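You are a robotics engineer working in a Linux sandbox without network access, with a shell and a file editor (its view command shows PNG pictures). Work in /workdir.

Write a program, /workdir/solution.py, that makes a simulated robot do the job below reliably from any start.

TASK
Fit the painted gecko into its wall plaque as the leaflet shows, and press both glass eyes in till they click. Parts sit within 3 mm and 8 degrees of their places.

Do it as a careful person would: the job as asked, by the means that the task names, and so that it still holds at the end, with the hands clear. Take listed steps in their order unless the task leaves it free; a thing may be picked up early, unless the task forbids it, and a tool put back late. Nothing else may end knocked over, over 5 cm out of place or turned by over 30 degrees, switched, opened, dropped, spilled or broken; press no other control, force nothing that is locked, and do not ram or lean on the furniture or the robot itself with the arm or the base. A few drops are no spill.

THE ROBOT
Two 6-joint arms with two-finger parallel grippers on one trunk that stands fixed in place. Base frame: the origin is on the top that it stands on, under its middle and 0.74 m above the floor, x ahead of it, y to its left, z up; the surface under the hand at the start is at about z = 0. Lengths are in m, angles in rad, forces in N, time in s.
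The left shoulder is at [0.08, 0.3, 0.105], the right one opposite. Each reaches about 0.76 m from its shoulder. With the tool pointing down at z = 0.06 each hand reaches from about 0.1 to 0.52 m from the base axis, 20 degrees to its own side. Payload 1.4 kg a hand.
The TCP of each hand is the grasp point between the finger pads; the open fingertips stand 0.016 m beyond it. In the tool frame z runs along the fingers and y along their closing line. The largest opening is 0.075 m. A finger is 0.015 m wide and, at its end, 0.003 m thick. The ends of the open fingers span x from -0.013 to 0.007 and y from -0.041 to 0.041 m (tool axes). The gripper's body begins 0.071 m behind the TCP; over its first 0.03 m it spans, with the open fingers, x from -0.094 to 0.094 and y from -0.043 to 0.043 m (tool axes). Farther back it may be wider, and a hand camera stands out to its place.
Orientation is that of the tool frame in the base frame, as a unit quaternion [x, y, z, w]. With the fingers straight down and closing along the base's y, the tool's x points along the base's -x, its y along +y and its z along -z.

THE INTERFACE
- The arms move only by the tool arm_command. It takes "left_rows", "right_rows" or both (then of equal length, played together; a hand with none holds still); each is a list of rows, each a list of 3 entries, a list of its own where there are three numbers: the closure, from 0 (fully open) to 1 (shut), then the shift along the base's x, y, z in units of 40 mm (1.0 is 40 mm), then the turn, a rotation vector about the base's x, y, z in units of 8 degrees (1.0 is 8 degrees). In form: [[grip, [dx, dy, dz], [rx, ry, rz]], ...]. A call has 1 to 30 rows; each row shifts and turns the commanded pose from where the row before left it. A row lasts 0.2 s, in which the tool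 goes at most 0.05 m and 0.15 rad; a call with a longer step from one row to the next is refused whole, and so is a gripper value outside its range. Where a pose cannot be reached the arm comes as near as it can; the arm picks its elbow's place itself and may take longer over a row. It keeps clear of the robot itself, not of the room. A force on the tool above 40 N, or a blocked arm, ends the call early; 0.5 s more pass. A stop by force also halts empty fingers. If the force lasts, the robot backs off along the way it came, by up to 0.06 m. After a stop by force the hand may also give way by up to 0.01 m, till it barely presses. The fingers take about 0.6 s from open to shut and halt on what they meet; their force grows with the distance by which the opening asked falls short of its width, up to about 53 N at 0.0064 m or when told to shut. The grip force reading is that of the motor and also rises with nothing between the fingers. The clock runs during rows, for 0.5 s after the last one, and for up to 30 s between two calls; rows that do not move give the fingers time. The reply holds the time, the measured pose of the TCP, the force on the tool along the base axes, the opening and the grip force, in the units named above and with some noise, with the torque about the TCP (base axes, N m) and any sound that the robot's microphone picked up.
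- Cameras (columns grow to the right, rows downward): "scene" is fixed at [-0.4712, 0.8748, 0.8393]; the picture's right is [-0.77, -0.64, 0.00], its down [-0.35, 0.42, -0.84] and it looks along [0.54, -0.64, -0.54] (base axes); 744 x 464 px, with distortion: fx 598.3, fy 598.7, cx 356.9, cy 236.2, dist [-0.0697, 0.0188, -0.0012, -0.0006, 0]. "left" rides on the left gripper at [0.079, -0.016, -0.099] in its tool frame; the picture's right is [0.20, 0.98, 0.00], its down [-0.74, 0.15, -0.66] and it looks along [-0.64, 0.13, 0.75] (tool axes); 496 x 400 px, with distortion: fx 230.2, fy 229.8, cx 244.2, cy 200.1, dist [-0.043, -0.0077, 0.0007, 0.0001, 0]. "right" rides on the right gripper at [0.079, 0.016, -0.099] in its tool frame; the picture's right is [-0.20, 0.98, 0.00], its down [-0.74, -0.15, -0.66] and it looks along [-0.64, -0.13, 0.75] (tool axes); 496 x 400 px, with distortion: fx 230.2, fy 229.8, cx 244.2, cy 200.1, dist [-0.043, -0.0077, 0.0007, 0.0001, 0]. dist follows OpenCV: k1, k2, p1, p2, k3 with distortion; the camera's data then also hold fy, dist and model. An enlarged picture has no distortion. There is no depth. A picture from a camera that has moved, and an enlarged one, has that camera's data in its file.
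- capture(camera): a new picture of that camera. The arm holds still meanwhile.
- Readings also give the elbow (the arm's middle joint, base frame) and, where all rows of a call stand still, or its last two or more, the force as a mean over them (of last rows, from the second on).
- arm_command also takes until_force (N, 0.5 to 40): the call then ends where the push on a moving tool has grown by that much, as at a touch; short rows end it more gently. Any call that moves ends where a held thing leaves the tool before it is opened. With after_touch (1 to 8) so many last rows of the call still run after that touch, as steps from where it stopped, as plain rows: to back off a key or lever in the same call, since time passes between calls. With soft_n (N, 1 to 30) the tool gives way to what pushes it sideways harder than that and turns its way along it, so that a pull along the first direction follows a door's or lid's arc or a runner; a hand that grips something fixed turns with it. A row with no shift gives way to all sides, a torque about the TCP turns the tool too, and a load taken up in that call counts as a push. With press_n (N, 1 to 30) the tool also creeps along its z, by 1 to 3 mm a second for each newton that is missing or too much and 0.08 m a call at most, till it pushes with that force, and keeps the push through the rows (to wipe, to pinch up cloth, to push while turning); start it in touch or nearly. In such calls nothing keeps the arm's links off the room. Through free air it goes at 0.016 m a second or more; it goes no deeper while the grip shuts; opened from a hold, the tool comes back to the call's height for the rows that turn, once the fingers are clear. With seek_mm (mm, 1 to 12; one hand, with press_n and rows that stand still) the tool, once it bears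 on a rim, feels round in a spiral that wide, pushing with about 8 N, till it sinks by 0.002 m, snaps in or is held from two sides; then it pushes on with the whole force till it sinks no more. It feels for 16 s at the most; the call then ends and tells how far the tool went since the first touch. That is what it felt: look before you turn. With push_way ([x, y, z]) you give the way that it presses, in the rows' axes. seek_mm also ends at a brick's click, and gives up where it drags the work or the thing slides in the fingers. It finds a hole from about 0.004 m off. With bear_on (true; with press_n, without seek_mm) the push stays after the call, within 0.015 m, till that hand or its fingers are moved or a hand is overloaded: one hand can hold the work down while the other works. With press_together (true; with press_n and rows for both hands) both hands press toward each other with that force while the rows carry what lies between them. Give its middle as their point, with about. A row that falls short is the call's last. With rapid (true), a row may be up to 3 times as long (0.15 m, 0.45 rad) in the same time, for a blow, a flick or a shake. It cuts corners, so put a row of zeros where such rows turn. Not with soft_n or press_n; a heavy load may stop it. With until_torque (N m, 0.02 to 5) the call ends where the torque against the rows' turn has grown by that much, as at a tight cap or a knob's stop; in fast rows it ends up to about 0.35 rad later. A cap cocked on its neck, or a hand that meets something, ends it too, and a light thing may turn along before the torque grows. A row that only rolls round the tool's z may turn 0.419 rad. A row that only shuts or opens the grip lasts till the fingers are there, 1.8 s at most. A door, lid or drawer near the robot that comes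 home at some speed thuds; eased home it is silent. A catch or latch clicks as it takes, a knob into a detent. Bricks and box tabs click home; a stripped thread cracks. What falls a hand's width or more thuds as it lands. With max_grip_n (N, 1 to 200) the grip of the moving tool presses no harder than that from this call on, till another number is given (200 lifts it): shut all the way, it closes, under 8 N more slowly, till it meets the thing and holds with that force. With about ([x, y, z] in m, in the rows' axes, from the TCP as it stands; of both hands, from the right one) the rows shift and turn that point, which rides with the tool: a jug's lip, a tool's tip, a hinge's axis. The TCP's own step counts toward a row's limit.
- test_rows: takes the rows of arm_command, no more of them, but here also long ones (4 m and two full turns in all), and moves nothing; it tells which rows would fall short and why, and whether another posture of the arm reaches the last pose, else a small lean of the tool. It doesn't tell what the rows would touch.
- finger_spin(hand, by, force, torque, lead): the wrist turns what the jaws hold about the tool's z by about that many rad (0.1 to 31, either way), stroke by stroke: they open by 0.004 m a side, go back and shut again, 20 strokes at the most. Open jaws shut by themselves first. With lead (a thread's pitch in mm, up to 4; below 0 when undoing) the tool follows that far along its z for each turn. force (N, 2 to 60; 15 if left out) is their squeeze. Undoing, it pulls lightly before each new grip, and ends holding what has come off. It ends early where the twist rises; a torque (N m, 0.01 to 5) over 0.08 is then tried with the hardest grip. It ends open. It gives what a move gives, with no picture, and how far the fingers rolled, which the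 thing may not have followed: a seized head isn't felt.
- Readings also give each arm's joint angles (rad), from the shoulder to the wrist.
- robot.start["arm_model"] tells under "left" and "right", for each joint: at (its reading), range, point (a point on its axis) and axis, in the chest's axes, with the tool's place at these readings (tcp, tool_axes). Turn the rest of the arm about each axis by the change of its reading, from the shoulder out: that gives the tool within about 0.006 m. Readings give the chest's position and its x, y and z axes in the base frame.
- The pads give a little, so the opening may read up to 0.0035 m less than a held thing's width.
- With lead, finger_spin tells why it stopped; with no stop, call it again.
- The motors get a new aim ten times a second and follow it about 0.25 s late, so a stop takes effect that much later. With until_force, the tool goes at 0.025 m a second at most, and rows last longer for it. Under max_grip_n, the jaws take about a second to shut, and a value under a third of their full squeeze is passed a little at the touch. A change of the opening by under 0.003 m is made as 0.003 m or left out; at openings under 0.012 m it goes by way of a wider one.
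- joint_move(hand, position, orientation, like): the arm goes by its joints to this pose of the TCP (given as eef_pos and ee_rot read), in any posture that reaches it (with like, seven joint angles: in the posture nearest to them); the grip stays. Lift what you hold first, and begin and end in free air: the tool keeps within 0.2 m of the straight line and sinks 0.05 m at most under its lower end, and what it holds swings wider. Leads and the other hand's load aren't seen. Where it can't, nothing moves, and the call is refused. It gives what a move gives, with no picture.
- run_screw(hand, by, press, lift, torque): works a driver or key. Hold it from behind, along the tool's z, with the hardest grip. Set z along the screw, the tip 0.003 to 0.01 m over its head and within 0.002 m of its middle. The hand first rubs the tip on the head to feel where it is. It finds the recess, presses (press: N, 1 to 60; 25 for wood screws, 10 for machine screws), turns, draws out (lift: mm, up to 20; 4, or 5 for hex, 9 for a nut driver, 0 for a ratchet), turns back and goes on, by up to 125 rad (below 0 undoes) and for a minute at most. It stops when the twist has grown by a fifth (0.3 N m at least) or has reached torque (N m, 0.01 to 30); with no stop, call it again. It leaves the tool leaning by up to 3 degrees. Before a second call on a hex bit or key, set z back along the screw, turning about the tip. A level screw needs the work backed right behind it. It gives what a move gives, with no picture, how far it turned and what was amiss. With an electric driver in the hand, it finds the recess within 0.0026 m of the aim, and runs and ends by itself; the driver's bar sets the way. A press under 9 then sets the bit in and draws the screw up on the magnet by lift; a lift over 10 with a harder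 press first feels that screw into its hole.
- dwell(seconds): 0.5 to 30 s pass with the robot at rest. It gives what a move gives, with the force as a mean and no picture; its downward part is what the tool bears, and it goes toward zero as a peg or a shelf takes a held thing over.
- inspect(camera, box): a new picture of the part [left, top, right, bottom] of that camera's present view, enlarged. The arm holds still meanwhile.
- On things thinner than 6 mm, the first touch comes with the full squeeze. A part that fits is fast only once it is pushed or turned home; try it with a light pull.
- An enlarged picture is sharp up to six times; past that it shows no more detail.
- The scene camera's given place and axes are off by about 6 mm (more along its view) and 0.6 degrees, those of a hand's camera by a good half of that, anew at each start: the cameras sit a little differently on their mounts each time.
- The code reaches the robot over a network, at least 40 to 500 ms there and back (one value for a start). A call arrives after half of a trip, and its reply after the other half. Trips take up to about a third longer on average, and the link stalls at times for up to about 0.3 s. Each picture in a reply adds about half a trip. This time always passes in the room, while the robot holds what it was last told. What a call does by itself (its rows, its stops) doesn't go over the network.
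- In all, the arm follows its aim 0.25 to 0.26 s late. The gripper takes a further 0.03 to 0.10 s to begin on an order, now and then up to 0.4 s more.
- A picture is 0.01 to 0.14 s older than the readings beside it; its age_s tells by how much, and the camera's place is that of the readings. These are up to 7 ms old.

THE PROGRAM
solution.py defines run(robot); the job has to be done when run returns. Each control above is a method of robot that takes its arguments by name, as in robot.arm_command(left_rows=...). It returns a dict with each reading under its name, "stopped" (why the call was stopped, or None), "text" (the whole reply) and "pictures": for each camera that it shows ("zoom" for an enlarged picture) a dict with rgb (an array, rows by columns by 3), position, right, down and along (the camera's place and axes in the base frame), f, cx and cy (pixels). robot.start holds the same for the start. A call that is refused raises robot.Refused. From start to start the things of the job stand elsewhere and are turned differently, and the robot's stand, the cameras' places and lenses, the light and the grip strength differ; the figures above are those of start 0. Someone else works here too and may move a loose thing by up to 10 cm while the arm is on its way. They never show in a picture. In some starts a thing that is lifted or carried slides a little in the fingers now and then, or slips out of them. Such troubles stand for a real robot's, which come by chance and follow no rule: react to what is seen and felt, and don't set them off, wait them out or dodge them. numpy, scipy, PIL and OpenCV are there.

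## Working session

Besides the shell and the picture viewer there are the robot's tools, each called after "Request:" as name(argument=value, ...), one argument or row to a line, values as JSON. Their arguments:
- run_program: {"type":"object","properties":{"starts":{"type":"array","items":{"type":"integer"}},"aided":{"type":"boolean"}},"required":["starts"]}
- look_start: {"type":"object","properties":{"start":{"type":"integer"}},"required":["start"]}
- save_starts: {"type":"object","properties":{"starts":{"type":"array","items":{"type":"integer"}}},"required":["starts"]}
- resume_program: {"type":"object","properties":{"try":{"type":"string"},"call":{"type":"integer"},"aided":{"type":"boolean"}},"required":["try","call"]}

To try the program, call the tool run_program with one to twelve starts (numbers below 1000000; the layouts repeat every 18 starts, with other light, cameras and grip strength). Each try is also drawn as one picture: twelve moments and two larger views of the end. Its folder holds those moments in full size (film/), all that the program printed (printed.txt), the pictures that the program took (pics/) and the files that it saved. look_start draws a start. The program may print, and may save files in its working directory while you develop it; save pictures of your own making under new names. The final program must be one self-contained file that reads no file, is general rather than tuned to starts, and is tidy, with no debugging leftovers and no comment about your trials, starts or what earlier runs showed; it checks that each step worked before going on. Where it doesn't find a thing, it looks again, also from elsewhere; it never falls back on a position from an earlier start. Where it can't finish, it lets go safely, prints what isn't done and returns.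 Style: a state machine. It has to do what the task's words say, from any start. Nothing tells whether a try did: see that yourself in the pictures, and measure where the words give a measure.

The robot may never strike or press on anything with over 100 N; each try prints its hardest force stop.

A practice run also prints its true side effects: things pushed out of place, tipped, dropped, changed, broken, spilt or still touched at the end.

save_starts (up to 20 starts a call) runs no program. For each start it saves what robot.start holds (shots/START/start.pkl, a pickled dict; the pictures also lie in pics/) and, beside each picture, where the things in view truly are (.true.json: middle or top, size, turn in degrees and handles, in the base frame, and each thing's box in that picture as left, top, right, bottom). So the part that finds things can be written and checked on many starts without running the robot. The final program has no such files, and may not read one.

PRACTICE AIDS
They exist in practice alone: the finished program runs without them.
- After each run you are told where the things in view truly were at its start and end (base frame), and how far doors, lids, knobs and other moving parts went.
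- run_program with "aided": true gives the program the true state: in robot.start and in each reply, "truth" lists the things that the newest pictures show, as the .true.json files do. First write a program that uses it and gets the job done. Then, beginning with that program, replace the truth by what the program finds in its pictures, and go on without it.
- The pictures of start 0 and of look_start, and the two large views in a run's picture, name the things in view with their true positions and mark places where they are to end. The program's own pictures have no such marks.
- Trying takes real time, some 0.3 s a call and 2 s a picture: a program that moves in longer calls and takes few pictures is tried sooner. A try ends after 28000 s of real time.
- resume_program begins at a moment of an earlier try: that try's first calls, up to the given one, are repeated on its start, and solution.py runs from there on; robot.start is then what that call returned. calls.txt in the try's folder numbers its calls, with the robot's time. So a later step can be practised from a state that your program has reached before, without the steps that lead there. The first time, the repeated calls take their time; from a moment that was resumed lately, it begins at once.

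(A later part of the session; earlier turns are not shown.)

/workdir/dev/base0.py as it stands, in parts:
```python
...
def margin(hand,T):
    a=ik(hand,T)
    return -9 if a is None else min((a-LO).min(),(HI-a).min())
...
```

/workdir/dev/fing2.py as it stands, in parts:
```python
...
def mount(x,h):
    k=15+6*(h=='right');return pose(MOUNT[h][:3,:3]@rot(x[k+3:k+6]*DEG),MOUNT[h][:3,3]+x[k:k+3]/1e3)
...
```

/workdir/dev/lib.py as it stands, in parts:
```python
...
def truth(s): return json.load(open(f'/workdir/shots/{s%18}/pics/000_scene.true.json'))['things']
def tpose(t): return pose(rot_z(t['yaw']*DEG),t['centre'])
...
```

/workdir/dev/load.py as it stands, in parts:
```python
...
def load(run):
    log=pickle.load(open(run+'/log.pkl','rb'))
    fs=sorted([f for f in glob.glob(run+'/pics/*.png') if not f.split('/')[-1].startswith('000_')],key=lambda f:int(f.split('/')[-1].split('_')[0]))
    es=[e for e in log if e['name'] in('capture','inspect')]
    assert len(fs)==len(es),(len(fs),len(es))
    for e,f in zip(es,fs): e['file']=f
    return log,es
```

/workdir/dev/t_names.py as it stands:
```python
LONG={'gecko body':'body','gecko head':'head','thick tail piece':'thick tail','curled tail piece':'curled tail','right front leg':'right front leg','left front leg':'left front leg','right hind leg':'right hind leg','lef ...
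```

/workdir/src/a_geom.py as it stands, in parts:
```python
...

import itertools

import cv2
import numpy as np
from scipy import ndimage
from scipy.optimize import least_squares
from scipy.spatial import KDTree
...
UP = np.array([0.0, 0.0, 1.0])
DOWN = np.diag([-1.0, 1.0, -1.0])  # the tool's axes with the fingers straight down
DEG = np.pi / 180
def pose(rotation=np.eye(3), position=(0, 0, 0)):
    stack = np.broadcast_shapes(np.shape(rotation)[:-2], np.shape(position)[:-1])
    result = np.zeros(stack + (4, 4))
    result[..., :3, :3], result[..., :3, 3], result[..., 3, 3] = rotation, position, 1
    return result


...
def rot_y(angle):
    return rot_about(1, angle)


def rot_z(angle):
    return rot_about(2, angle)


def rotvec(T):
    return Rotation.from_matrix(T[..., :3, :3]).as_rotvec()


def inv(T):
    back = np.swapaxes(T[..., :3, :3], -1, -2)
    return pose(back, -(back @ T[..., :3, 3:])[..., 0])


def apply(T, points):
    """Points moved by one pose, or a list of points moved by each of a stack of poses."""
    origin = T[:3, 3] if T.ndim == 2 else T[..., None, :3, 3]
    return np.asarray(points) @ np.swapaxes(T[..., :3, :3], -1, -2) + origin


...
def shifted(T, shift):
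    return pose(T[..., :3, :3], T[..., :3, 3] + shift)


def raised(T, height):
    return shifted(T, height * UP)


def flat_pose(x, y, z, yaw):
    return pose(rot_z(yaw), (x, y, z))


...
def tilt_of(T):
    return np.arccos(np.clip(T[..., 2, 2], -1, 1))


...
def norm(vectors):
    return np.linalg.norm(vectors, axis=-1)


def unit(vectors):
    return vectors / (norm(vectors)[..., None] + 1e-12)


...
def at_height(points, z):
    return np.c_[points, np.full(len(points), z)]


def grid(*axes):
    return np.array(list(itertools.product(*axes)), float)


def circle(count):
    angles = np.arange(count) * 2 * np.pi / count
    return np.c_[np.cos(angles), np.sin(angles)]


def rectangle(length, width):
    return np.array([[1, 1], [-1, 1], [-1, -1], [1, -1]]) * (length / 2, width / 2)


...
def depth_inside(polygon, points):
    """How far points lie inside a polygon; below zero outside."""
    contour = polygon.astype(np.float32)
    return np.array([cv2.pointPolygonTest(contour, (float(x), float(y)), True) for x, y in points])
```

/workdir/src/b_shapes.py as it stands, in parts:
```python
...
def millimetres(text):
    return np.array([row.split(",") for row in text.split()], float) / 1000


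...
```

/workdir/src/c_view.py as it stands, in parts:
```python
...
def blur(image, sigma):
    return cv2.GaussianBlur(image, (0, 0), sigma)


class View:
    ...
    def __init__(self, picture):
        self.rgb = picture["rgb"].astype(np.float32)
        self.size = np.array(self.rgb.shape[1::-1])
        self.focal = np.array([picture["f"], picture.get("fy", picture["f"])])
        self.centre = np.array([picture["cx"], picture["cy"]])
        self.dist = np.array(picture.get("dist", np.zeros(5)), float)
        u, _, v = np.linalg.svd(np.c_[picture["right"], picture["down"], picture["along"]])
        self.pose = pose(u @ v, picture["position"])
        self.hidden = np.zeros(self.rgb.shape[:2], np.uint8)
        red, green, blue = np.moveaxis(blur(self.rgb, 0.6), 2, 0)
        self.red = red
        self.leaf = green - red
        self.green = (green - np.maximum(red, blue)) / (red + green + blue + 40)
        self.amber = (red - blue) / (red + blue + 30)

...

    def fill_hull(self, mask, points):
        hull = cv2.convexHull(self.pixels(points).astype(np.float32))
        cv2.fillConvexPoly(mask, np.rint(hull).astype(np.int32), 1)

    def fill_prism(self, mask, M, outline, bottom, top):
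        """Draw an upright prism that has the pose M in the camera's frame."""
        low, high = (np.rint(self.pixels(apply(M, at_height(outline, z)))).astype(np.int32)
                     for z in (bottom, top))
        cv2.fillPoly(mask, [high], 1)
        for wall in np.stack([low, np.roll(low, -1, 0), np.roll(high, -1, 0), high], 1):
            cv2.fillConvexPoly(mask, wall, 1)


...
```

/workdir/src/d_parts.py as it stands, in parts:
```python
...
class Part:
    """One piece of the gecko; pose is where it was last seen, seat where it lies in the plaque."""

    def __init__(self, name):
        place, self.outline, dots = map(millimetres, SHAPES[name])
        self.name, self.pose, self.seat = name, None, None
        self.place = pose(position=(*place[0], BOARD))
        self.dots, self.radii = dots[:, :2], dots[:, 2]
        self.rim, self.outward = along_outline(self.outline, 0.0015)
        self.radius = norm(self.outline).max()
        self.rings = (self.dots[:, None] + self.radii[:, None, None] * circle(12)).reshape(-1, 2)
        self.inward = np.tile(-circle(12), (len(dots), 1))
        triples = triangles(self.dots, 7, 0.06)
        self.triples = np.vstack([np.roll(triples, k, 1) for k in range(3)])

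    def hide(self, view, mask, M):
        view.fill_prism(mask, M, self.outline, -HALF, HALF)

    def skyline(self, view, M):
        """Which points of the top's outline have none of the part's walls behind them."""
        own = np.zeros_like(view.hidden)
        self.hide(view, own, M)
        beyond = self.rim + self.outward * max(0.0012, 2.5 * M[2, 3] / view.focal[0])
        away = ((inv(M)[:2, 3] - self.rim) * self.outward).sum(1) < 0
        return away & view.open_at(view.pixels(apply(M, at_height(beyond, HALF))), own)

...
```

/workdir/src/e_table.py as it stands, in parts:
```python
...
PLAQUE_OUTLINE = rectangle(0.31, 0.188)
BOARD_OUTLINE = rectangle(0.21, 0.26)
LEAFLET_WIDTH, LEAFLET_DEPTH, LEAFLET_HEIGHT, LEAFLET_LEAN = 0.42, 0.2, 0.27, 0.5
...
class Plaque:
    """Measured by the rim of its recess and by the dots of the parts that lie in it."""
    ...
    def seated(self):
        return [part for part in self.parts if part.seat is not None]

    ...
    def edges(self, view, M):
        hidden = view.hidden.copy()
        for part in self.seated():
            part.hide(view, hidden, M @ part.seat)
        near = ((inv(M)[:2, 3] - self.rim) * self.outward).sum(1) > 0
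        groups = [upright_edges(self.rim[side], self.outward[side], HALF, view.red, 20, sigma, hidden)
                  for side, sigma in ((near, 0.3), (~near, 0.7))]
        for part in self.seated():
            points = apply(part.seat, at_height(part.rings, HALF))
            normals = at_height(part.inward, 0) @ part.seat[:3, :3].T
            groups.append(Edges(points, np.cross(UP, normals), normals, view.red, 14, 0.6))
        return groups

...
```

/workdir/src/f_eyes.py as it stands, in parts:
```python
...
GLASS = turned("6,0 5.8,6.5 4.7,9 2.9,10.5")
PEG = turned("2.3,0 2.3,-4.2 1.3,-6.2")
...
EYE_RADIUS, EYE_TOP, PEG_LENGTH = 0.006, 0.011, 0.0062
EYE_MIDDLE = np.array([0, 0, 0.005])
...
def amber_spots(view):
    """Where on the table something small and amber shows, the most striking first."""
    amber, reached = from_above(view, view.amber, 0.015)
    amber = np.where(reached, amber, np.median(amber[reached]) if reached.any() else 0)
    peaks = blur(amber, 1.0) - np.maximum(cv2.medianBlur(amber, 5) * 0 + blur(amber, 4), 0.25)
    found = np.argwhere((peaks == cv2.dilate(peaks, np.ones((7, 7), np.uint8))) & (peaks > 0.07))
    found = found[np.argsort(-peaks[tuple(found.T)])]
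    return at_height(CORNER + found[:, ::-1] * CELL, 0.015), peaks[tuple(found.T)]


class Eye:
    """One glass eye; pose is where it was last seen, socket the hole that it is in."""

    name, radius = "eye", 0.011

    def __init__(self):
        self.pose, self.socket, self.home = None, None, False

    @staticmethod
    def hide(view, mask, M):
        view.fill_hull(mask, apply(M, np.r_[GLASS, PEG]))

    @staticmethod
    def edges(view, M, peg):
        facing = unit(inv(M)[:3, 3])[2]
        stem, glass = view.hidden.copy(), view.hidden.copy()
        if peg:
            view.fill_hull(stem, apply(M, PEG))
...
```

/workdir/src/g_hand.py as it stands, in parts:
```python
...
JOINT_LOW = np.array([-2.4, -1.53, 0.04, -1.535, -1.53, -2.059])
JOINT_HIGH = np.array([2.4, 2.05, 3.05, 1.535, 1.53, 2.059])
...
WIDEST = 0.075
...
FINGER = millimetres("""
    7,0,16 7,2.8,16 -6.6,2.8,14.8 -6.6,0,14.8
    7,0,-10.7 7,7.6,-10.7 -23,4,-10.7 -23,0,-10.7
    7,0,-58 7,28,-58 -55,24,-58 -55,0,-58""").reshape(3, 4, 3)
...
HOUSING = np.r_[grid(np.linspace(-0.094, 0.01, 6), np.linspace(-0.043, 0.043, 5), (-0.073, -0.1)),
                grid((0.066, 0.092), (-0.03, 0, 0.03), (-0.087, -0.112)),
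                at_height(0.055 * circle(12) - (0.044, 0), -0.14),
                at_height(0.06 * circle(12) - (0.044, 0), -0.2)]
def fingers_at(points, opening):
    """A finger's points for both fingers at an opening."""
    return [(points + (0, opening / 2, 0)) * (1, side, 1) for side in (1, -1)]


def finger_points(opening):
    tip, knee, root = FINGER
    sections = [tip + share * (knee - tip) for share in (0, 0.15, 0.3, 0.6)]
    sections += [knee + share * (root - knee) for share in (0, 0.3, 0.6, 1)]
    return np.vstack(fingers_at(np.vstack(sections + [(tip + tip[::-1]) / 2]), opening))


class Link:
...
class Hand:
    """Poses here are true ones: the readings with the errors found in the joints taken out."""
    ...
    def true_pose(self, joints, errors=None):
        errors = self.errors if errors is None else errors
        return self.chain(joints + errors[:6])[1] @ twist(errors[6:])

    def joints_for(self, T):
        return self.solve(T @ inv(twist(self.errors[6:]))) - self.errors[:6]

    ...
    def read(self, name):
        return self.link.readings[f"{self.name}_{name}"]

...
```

View /workdir/v/m.png

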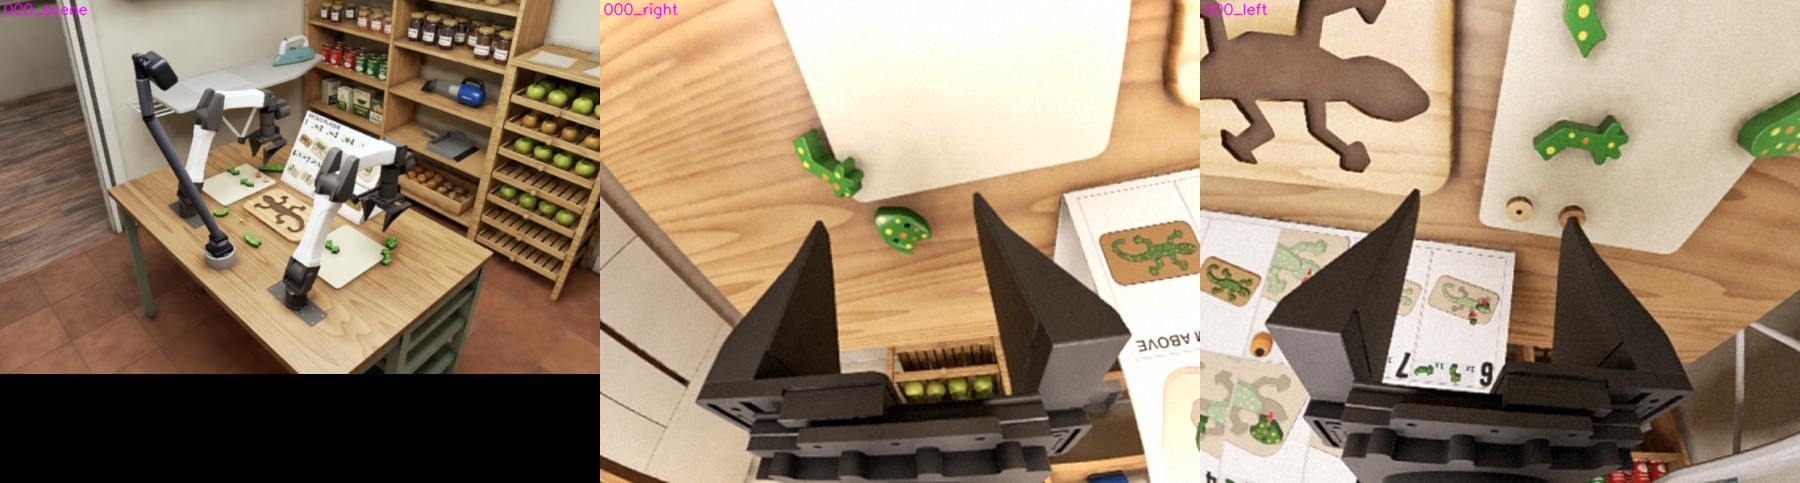

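```bash
cd /workdir; python3 - <<'E'
import re
def sub(f,a,b):
    s=open(f).read();assert s.count(a)==1,(f,a,s.count(a));open(f,'w').write(s.replace(a,b))
sub('src/a_geom.py','import itertools\n','import itertools\nfrom collections import Counter\nfrom dataclasses import dataclass\nfrom enum import Enum, auto\nfrom functools import cached_property\n')
open('src/a_geom.py','a').write('''

def filled(polygon, spacing):
    """A grid of points that covers a polygon."""
    points = grid(*map(np.arange, polygon.min(0), polygon.max(0), (spacing, spacing)))
    return points[depth_inside(polygon, points) >= 0]


def yaws(count):
    return pose(rot_z(np.arange(count) * 2 * np.pi / count))
''')
sub('src/c_view.py','''        self.hidden = np.zeros(self.rgb.shape[:2], np.uint8)
''','''        self.hidden = np.zeros(self.rgb.shape[:2], np.uint8)  # where the robot or the leaflet is
        self.others = np.zeros_like(self.hidden)  # where the things are that are not looked for
''')
sub('src/c_view.py','''    def fill_hull(self, mask, points):
        hull =''','''    def fill_hull(self, mask, points):
        points = points[points[:, 2] > 0.01]
        if len(points) < 3:
            return
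        hull =''')
sub('src/c_view.py','''        low, high = (np.rint''','''        if M[2, 3] < 0.5 * norm(M[:3, 3]):
            return
        low, high = (np.rint''')
sub('src/d_parts.py','''        own = np.zeros_like(view.hidden)
''','''        own = view.others.copy()
''')
sub('src/d_parts.py','''have none of the part's walls behind them."""''','''have nothing green behind them."""''')
sub('src/d_parts.py','''        self.rings = (''','''        self.corners = np.r_[at_height(self.outline, HALF), at_height(self.outline, -HALF)]
        self.cloud = np.vstack([at_height(filled(self.outline, 0.0015), z) for z in (HALF, -HALF)]
                               + [at_height(self.rim, z) for z in np.linspace(-HALF, HALF, 11)])
        self.rings = (''')
sub('src/e_table.py','''        hidden = view.hidden.copy()
        for part in self.seated():
            part.hide''','''        hidden = view.hidden | view.others
        for part in self.seated():
            part.hide''')
sub('src/f_eyes.py','np.maximum(cv2.medianBlur(amber, 5) * 0 + blur(amber, 4), 0.25)','np.maximum(blur(amber, 4), 0.25)')
sub('src/f_eyes.py','''    name, radius = "eye", 0.011
''','''    name, radius = "eye", 0.011
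    corners = np.r_[GLASS, PEG]
    cloud = np.vstack([corners + share * (EYE_MIDDLE - corners) for share in (0, 0.2, 0.4, 0.6, 0.8)])
''')
sub('src/g_hand.py','''    tip, knee, root = FINGER
    sections = [tip + share * (knee - tip) for share in (0, 0.15, 0.3, 0.6)]
    sections += [knee + share * (root - knee) for share in (0, 0.3, 0.6, 1)]
    return np.vstack(fingers_at(np.vstack(sections + [(tip + tip[::-1]) / 2]), opening))
''','''    tip, knee, root = FINGER
    sections = [tip + share * (knee - tip) for share in (0, 0.15, 0.3, 0.6)]
    sections += [knee + share * (root - knee) for share in (0, 0.3, 0.6, 1)]
    rows = [np.linspace(section[:2], section[:1:-1], 5) for section in sections]
    return np.vstack(fingers_at(np.reshape(rows, (-1, 3)), opening))
''')
E
cat > src/h_world.py <<'E'


# --------------------------------------------------------------------------------------
# The room above the table, and ways through it
# --------------------------------------------------------------------------------------

MAP_CORNER, MAP_SIZE, MAP_CELL = np.array([-0.3, -0.95]), np.array([1200, 1900]), 0.001
FIXTURES = [((0, 0), 0.05, 1.0), ((0.06, 0.3), 0.05, 0.15), ((0.06, -0.3), 0.05, 0.15)]  # the robot's
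HOVER = 0.045  # how far over a thing's place a hand arrives and leaves


class Terrain:
    """Maps of heights: the bare ground, everything on it, and that with a safety margin."""

    def __init__(self, world, without=None):
        self.exact = np.zeros(MAP_SIZE[::-1], np.float32)
        for board in world.boards:
            self.block(board, BOARD_OUTLINE, BOARD)
        if world.plaque.pose is not None:
            self.block(world.plaque.pose, PLAQUE_OUTLINE, 2 * HALF)
            self.block(world.plaque.pose, RECESS, BOARD)
        self.ground = self.exact.copy()
        for point in world.suspects:
            self.block(pose(position=point), 0.03 * circle(16), 0.035)
        for thing in world.things():
            if thing is not without and thing.pose is not None:
                cloud = apply(thing.pose, thing.cloud)
                np.maximum.at(self.exact, self.cells(cloud), cloud[:, 2])
        if world.leaflet is not None:
            for z in np.arange(0, LEAFLET_HEIGHT, 0.005):
                depth = LEAFLET_DEPTH - z * LEAFLET_LEAN
                outline = rectangle(depth, LEAFLET_WIDTH + 0.02) + (LEAFLET_DEPTH - depth / 2, 0)
                self.block(world.leaflet, outline, z + 0.005)
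        for middle, radius, height in FIXTURES:
            self.block(pose(position=(*middle, 0)), radius * circle(16), height)
        self.exact = cv2.dilate(self.exact, np.ones((3, 3), np.uint8))
        self.wide = cv2.dilate(self.exact, np.ones((21, 21), np.uint8))

    def block(self, T, outline, height):
        corners = (apply(T, at_height(outline, 0))[:, :2] - MAP_CORNER) / MAP_CELL
        cv2.fillPoly(self.exact, [np.rint(corners).astype(np.int32)], float(height))

    @staticmethod
    def cells(points):
        index = np.clip((points[..., :2] - MAP_CORNER) / MAP_CELL + 0.5, 0, MAP_SIZE - 1).astype(np.int32)
        return index[..., 1], index[..., 0]

    def headroom(self, heights, tools, points):
        """How far points that ride with the tool stay over a map, for each of the tool's poses."""
        placed = apply(tools, points)
        return (placed[..., 2] - heights[self.cells(placed)]).min(-1)

    def route(self, hand, goal, load):
        """Joint angles to sweep through so that hand and load keep clear, or None."""
        points = np.r_[finger_points(hand.width())[::3], HOUSING, load]
        start, shares = hand.joints(), np.linspace(0, 1, 50)

        def clear(first, last):
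            room = self.headroom(self.wide, hand.true_pose(np.linspace(first, last, len(shares))), points)
            needed = np.full(len(shares), 0.015)
            if first is start:
                needed = np.minimum(needed, room[0] - 0.002 + 0.05 * shares)
            if last is goal:
                needed = np.minimum(needed, room[-1] - 0.002 + 0.05 * shares[::-1])
            return (room >= needed).all()

        if clear(start, goal):
            return [goal]
        random = np.random.default_rng(0)
        vias = np.linspace(start, goal, 300) + random.normal(0, 1, (300, 6)) * random.uniform(0.05, 0.5, (300, 1))
        vias = vias[hand.leeway(hand.true_pose(vias)) > 0.03]
        vias = vias[((vias > JOINT_LOW) & (vias < JOINT_HIGH)).all(1)]
        vias = vias[np.argsort(norm(vias - (start + goal) / 2))]
        outward = [via for via in vias if clear(start, via)]
        inward = [via for via in vias if clear(via, goal)]
        pairs = itertools.product(outward[:25], inward[:25])
        for first, last in sorted(pairs, key=lambda pair: norm(pair[0] - pair[1])):
            if clear(first, last):
                return [first, last, goal]
        return None

    def viewpoints(self, hand, point, distance, room=0.02):
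        """The tool's poses from which its camera sees a point aslant, over the fingers."""
        axes = (yaws(24)[:, None, :3, :3] @ DOWN @ rot_y(np.array([0, -12, -24, -36]) * DEG)).reshape(-1, 3, 3)
        spot = hand.mount[:3, 3] + distance * unit(np.array([-0.47, 0, 1]))
        tools = pose(axes, point - axes @ spot)
        points = np.r_[finger_points(WIDEST)[::3], HOUSING]
        margins = at_height(room * circle(8), 0)[:, None]
        clear = self.headroom(self.wide, shifted(tools, margins), points).min(0) > room
        return tools[clear & (hand.leeway(tools) > 0.06)]


def spread_out(hand, tools, count):
    """Of the tool's poses the nearest to the present one, then those that differ most."""
    joints = hand.joints_for(tools)
    chosen = [norm(joints - hand.joints()).argmin()] if len(tools) else []
    while len(chosen) < min(count, len(tools)):
        chosen.append(norm(joints[:, None] - joints[chosen]).min(1).argmax())
    return list(tools[chosen])
E
cat > src/i_plan.py <<'E'


# --------------------------------------------------------------------------------------
# Which hand takes a thing how, and where it can put it
# --------------------------------------------------------------------------------------

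PAD = filled(FINGER[:2, (0, 3)].reshape(4, 3)[[0, 1, 3, 2]][:, ::2], 0.0005)
PAD = np.c_[PAD[:, 0], np.zeros(len(PAD)), PAD[:, 1]]
GAPS = (0.001, 0.003, 0.005, 0.007, 0.009)  # between a pad and what it is about to take
DETOUR = 2.0  # the cost of setting a thing down on its way


@dataclass
class Grip:
    """The tool's pose in a thing's frame, and how awkward it is to carry and to fit it so."""
    tool: np.ndarray
    width: float
    cost: float
    fitting_cost: float = 0.0


@dataclass
class Move:
    """A hand takes a thing at the tool's pose pick and brings the thing to the pose goal."""
    cost: float
    hand: Hand
    grip: Grip
    goal: np.ndarray
    final: bool
    pick: np.ndarray = None
    gap: float = 0.0


def pinch(lean, depth):
    """The tool's pose with the pads round the origin, reaching so far under it."""
    axes = DOWN @ rot_y(lean)
    pad = PAD @ axes.T
    low = pad[:, 2].min()
    return pose(axes, (-pad[pad[:, 2] < low + depth, 0].mean(), 0, -depth - low))


def part_grips(part):
    grips = []
    for rank, (x, y, angle, width) in enumerate(millimetres(GRIPS[part.name])):
        for flip, lean, depth in itertools.product((-90, 90), (-36, -24, -12, 0, 12, 24), (0.0085, 0.006)):
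            tool = flat_pose(x, y, HALF, (1000 * angle + flip) * DEG) @ pinch(lean * DEG, depth)
            cost = 0.3 * ((lean + 4) / 20) ** 2 + 0.3 * rank + 0.6 * (depth < 0.008)
            grips.append(Grip(tool, width, cost, 0.5 * rank))
    return grips


class Planner:
    """Weighs the ways to bring one thing to one of its seats, or else nearer to that."""

    def __init__(self, world, thing, seats):
        self.world, self.thing, self.seats = world, thing, seats
        self.terrain = Terrain(world, without=thing)
        self.grips = eye_grips() if isinstance(thing, Eye) else part_grips(thing)

    def stance(self, hand, tools):
        """The cost of the tool's poses for the arm and for the gripper's body."""
        leeway = np.minimum(hand.leeway(tools), hand.leeway(raised(tools, HOVER)))
        costs = np.where(leeway > 0.03, 0.03 / np.maximum(leeway - 0.02, 0.01), np.inf)
        within = np.isfinite(costs)
        room = self.terrain.headroom(self.terrain.wide, tools[within], HOUSING)
        costs[within] += np.where(room > 0.003, 0.003 / np.maximum(room, 0.003), np.inf)
        for failed_hand, tool in self.world.setbacks:
            if failed_hand is hand:
                costs += 1.5 * (norm(tools[:, :3, 3] - tool[:3, 3]) < 0.02) * (norm(rotvec(inv(tool) @ tools)) < 0.3)
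        return costs

    def gap(self, tools, width):
        """How far the fingers can open beside a thing at each of the tool's poses."""
        free = [self.terrain.headroom(self.terrain.exact, tools, finger_points(width + 2 * gap)) > -0.0005
                for gap in GAPS]
        return np.r_[0, GAPS][np.cumprod(free, 0).sum(0)]

    def fitting(self, hand, grip):
        """The cost of the best seat with a grip, and that seat."""
        if not len(self.seats):
            return np.inf, None
        tools = self.seats @ grip.tool
        costs = self.stance(hand, tools) + grip.fitting_cost
        if np.isfinite(costs).any():
            costs += np.interp(self.gap(raised(tools, 0.003), grip.width), (0, 0.001, 0.005), (6, 1.5, 0))
        return costs.min(), self.seats[costs.argmin()]

    @cached_property
    def stops(self):
        """Poses for the thing on free, level ground, and the cost of the way on from each."""
        spots = at_height(grid(np.arange(0.1, 0.5, 0.02), np.arange(-0.5, 0.51, 0.02)), 0)
        disc = at_height(filled((self.thing.radius + 0.015) * circle(16), 0.005), 0)
        cells = self.terrain.cells(spots[:, None] + disc)
        spots[:, 2] = self.terrain.ground[cells].min(1)
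        free = (self.terrain.exact[cells].max(1) < spots[:, 2] + 0.001) & (spots[:, 2] < BOARD + 0.001)
        for holder in self.world.holders:
            free &= norm(spots - holder) > self.thing.radius + 0.075
        stops = (pose(position=spots[free])[:, None] @ yaws(18) @ self.thing.resting).reshape(-1, 4, 4)
        onward = np.full(len(stops), 8.0) + 10 * norm(stops[:, :2, 3] - self.world.plaque.pose[:2, 3])
        for hand in self.world.hands:
            costs = [self.fitting(hand, grip)[0] + grip.cost for grip in self.grips]
            for k in np.argsort(costs)[:6]:
                if np.isfinite(costs[k]):
                    onward = np.minimum(onward, costs[k] + self.stance(hand, stops @ self.grips[k].tool))
        return stops, onward

    def stopping(self, hand, grip):
        """The cost of the best stop with a grip, and that stop."""
        stops, onward = self.stops
        costs = DETOUR + onward + self.stance(hand, stops @ grip.tool)
        costs += norm(stops[:, :2, 3] - self.thing.pose[:2, 3])
        return costs.min(), stops[costs.argmin()]

    def onward(self, hand, grip, may_stop=True):
        cost, goal = self.fitting(hand, grip)
        move = Move(cost, hand, grip, goal, True)
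        if may_stop and cost > DETOUR + 1:
            cost, goal = self.stopping(hand, grip)
            move = min(move, Move(cost, hand, grip, goal, False), key=lambda move: move.cost)
        return move

    def picks(self):
        """The ways to take the thing where it is, the easiest first."""
        picks = []
        for hand, grip in itertools.product(self.world.hands, self.grips):
            tools = self.thing.alike() @ grip.tool
            costs = self.stance(hand, tools) + grip.cost
            if np.isfinite(costs).any():
                gaps = self.gap(tools, grip.width)
                costs += np.interp(gaps, (0, 0.001, 0.003, 0.005, 0.009), (9, 5, 2, 0.6, 0))
                costs += 0.3 * norm(rotvec(inv(hand.tool()) @ tools)).clip(0, 0.5)
                best = costs.argmin()
                picks.append((costs[best], hand, grip, tools[best], np.clip(gaps[best] - 0.002, 0.0025, 0.007)))
        return sorted(picks, key=lambda pick: pick[0])

    def plan(self):
        """The best move, or None."""
        picks, moves = self.picks(), []
        for may_stop, options in ((False, picks), (True, picks[:12])):
            for cost, hand, grip, tool, gap in options:
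                if all(move.cost > cost + may_stop * (DETOUR + 1) for move in moves):
                    move = self.onward(hand, grip, may_stop)
                    move.cost, move.pick, move.gap = move.cost + cost, tool, gap
                    moves.append(move)
        return min((move for move in moves if np.isfinite(move.cost)), key=lambda move: move.cost, default=None)
E
python3 - <<'E'
def sub(f,a,b):
    s=open(f).read();assert s.count(a)==1,(f,a,s.count(a));open(f,'w').write(s.replace(a,b))
sub('/workdir/src/d_parts.py','''    def __init__(self, name):
''','''    resting = pose(position=HALF * UP)

    def __init__(self, name):
''')
sub('/workdir/src/d_parts.py','''    def hide(self, view, mask, M):
''','''    def alike(self):
        return self.pose[None]

    def hide(self, view, mask, M):
''')
sub('/workdir/src/f_eyes.py','''    corners = np.r_[GLASS, PEG]
''','''    resting = pose(rot_y(-88 * DEG), EYE_RADIUS * UP)
    corners = np.r_[GLASS, PEG]
''')
sub('/workdir/src/f_eyes.py','''    @staticmethod
    def hide(view''','''    def standing(self):
        return tilt_of(self.pose) < 45 * DEG

    def alike(self):
        """The poses that the eye's turning round its own axis allows a grip to start from."""
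        return self.pose @ yaws(24 if self.standing() else 1)

    @staticmethod
    def hide(view''')
sub('/workdir/src/i_plan.py','''class Planner:''','''def eye_grips():
    """From above when it stands; when it lies, from above or so aslant that it can be stood up."""
    width = 2 * EYE_RADIUS
    grips = [Grip(raised(pinch(lean * DEG, 0.007), 0.008), width, 0.3 * (lean / 20) ** 2) for lean in (-24, -12, 0, 12)]
    for flip in (0, np.pi):
        def lying(lean):
            return inv(Eye.resting) @ flat_pose(-0.004, 0, 0.009, flip) @ pinch(lean * DEG, 0.008)

        grips += [Grip(lying(lean), width, 0.3 * (lean / 24) ** 2, np.inf) for lean in range(-48, 25, 12)]
        for lean in (34, 37, 40, 43) if flip else (-43, -46, -49):
            tool = lying(lean)
            grips.append(Grip(raised(tool, -0.0025 - apply(tool, PAD)[:, 2].min()), width, 0.0 if flip else 1.0))
    return grips


class Planner:''')
E
cat > dev/t_plan.py <<'E'
from lib import *
from t_names import LONG
class FakeLink:
    def __init__(s): s.readings=pickle.load(open('shots/0/start.pkl','rb'))
class W:
    def things(s): return s.parts+s.eyes
def world(s,rng):
    w=W();l=FakeLink();w.hands=[Hand(l,'left'),Hand(l,'right')];w.parts=[Part(n) for n in SHAPES];w.eyes=[];w.plaque=Plaque(w.parts);w.boards=[];w.suspects=[];w.setbacks=[];w.holders=[]
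    for h in w.hands: h.errors[:6]=rng.normal(0,.025,6)
    for t in truth(s):
        T=tpose(t);n=t['name']
        if n in LONG: next(p for p in w.parts if p.name==LONG[n]).pose=T
        elif n=='glass eye':
            e=Eye();w.eyes.append(e)
            if t['tilt']<20: e.pose=pose(position=(*t['centre'][:2],.018));w.holders.append(e.pose[:3,3])
            else: e.pose=flat_pose(*t['centre'][:2],t['foot_top_z'][0],t['yaw']*DEG+np.pi)@Eye.resting
        elif 'plaque' in n: w.plaque.pose=T
        elif 'gecko board' in n: w.boards.append(T)
        elif 'leaflet' in n: w.leaflet=flat_pose(*t['centre'][:2],0,(t['yaw']+90)*DEG)@pose(position=(-.0965,0,0))
    return w
def desc(m):
    z=m.grip.tool[:3,:3]
    return '%s%s c%.1f lean%.0f gap%.0f'%(m.hand.name[0],'F' if m.final else 's(%.2f,%.2f)'%tuple(m.goal[:2,3]),m.cost,np.arcsin(m.pick[2,0])/DEG,m.gap*1e3)
if __name__=='__main__':
  rng=np.random.default_rng(1)
  for s in map(int,sys.argv[1:]):
    w=world(s,rng);out=[];t0=time.time();free=[0,1]
    for th in w.parts+sorted(w.eyes,key=lambda e:e.standing()):
        o=[]
        for k in range(4):
            if isinstance(th,Eye): seats=np.concatenate([w.parts[1].pose@pose(position=SOCKETS[i])@yaws(24) for i in free])
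            else: seats=(w.plaque.pose@th.place)[None]
            m=Planner(w,th,seats).plan()
            if m is None: o.append('NONE');break
            o.append(desc(m));th.pose=m.goal
            if m.final:
                if isinstance(th,Eye): free.remove(int(norm(apply(w.parts[1].pose,SOCKETS)-m.goal[:3,3]).argmin()))
                break
        out.append(th.name[:1]+th.name.split()[-2][:1]*1 if ' ' in th.name else th.name);out[-1]+=': '+' > '.join(o)
    print(s,'%.1fs'%(time.time()-t0),' | '.join(out),flush=True)
E
python3 dev/t_plan.py 0 1 2 3 5 8 9 11 13 14
```

```text
Traceback (most recent call last):
  File "/workdir/dev/t_plan.py", line 1, in <module>
    from lib import *
  File "/workdir/dev/lib.py", line 5, in <module>
    for _f in sorted(glob.glob('/workdir/src/*.py')): exec(compile(open(_f).read(),_f,'exec'))
                                                      ~~~~^^^^^^^^^^^^^^^^^^^^^^^^^^^^^^^^^^^^
  File "/workdir/src/f_eyes.py", line 44, in <module>
    class Eye:
  File "/workdir/src/f_eyes.py", line 50, in Eye
    cloud = np.vstack([corners + share * (EYE_MIDDLE - corners) for share in (0, 0.2, 0.4, 0.6, 0.8)])
                       ^^^^^^^
NameError: name 'corners' is not defined
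```

```bash
cd /workdir; python3 - <<'E'
def sub(f,a,b):
    s=open(f).read();assert s.count(a)==1,(f,a,s.count(a));open(f,'w').write(s.replace(a,b))
sub('src/f_eyes.py','np.vstack([corners + share * (EYE_MIDDLE - corners) for share in (0, 0.2, 0.4, 0.6, 0.8)])','np.linspace(corners, EYE_MIDDLE, 6).reshape(-1, 3)')
E
cat > dev/ed.py <<'E'
def sub(f,a,b):
    f='/workdir/'+f;s=open(f).read();assert s.count(a)==1,(f,a,s.count(a));open(f,'w').write(s.replace(a,b))
def between(f,a,b,new):
    f='/workdir/'+f;s=open(f).read();assert s.count(a)==1,(f,a,s.count(a));i=s.index(a);j=s.index(b,i+len(a)) if b else len(s);open(f,'w').write(s[:i]+new+s[j:])
E
python3 dev/t_plan.py 0 1 2 3 5 8 9 11 13 14
```

```text
0 1.4s body: ls(0.36,0.44) c2.8 lean0 gap7 > lF c0.4 lean-12 gap7 | head: lF c1.8 lean24 gap7 | tt: rF c0.4 lean0 gap7 | cc: lF c0.7 lean-24 gap7 | lf: lF c0.4 lean-12 gap7 | rf: rF c2.6 lean-36 gap7 | lh: rF c0.4 lean0 gap7 | rh: lF c0.7 lean-24 gap7 | eye: ls(0.28,0.40) c2.7 lean0 gap7 > lF c0.6 lean37 gap7 | eye: lF c0.4 lean-12 gap7
1 0.7s body: lF c0.4 lean-12 gap7 | head: lF c0.7 lean-24 gap7 | tt: rF c3.4 lean24 gap7 | cc: lF c1.5 lean12 gap7 | lf: lF c0.4 lean0 gap7 | rf: rF c0.5 lean-12 gap7 | lh: rF c0.4 lean-12 gap7 | rh: lF c0.5 lean-12 gap7 | eye: lF c1.3 lean34 gap3 | eye: lF c0.3 lean0 gap7
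2 1.1s body: rF c1.3 lean-36 gap7 | head: rF c0.7 lean-24 gap7 | tt: rF c0.4 lean-12 gap7 | cc: ls(0.20,0.10) c2.9 lean0 gap7 > rF c0.4 lean-12 gap7 | lf: lF c0.4 lean-12 gap7 | rf: rF c0.7 lean-24 gap7 | lh: rF c0.4 lean-12 gap7 | rh: lF c0.8 lean-24 gap7 | eye: lF c0.7 lean34 gap7 | eye: lF c0.4 lean-12 gap7
3 1.6s body: ls(0.38,0.44) c2.9 lean-12 gap7 > lF c0.5 lean-12 gap7 | head: rs(0.42,-0.40) c3.8 lean12 gap3 > rF c0.6 lean-12 gap7 | tt: rF c0.4 lean-12 gap7 | cc: ls(0.18,0.12) c2.7 lean0 gap7 > rF c0.4 lean-12 gap7 | lf: lF c0.4 lean-12 gap7 | rf: rF c0.6 lean-12 gap7 | lh: rF c0.4 lean-12 gap7 | rh: lF c0.7 lean-24 gap7 | eye: lF c9.6 lean37 gap2 | eye: lF c0.4 lean-12 gap7
5 1.0s body: lF c0.4 lean0 gap7 | head: rF c0.7 lean-24 gap7 | tt: rF c0.4 lean-12 gap7 | cc: lF c1.4 lean0 gap7 | lf: lF c0.4 lean-12 gap7 | rf: rF c0.6 lean-12 gap7 | lh: rF c0.4 lean-12 gap7 | rh: lF c0.4 lean-12 gap7 | eye: ls(0.26,0.22) c3.4 lean-24 gap7 > lF c0.5 lean40 gap7 | eye: lF c0.4 lean-12 gap7
8 1.1s body: lF c0.4 lean-12 gap7 | head: lF c1.4 lean-36 gap7 | tt: lF c2.1 lean0 gap7 | cc: lF c0.4 lean-12 gap7 | lf: lF c0.4 lean0 gap7 | rf: rF c1.0 lean-24 gap7 | lh: rF c0.4 lean-12 gap7 | rh: lF c0.5 lean-12 gap7 | eye: ls(0.26,0.28) c11.8 lean0 gap2 > lF c0.5 lean40 gap7 | eye: lF c0.4 lean-12 gap7
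9 1.3s body: lF c0.5 lean-12 gap7 | head: rF c0.4 lean-12 gap7 | tt: rF c1.6 lean24 gap7 | cc: lF c1.3 lean-24 gap7 | lf: lF c0.4 lean-12 gap7 | rf: rs(0.38,-0.50) c2.7 lean0 gap7 > rF c0.4 lean-12 gap7 | lh: rF c0.4 lean0 gap7 | rh: rF c0.5 lean-12 gap7 | eye: ls(0.32,0.24) c12.6 lean-24 gap2 > lF c0.5 lean37 gap7 | eye: lF c0.3 lean0 gap7
11 1.5s body: lF c0.4 lean-12 gap7 | head: rs(0.18,-0.12) c2.8 lean0 gap7 > lF c0.4 lean-12 gap7 | tt: rs(0.26,-0.42) c2.6 lean0 gap7 > rF c0.4 lean-12 gap7 | cc: lF c0.6 lean-12 gap7 | lf: lF c0.4 lean0 gap7 | rf: rF c1.3 lean-36 gap7 | lh: rF c0.4 lean-12 gap7 | rh: lF c0.5 lean-12 gap7 | eye: ls(0.36,0.42) c3.6 lean24 gap7 > lF c0.5 lean40 gap7 | eye: lF c0.4 lean-12 gap7
13 0.7s body: lF c1.0 lean12 gap7 | head: lF c1.2 lean24 gap7 | tt: rF c2.0 lean0 gap7 | cc: lF c0.5 lean-12 gap7 | lf: lF c0.4 lean0 gap7 | rf: lF c0.7 lean-12 gap7 | lh: rF c0.4 lean-12 gap7 | rh: lF c2.6 lean-36 gap7 | eye: lF c1.9 lean-43 gap7 | eye: lF c0.4 lean-12 gap7
14 1.3s body: lF c0.4 lean-12 gap7 | head: lF c0.5 lean-12 gap7 | tt: rs(0.30,-0.42) c2.7 lean0 gap7 > rF c0.4 lean-12 gap7 | cc: lF c1.9 lean0 gap7 | lf: lF c0.4 lean0 gap7 | rf: rF c1.3 lean-36 gap7 | lh: rF c0.4 lean-12 gap7 | rh: rF c2.7 lean-36 gap7 | eye: ls(0.26,0.40) c2.8 lean-0 gap7 > lF c0.5 lean40 gap7 | eye: lF c0.4 lean-12 gap7
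```

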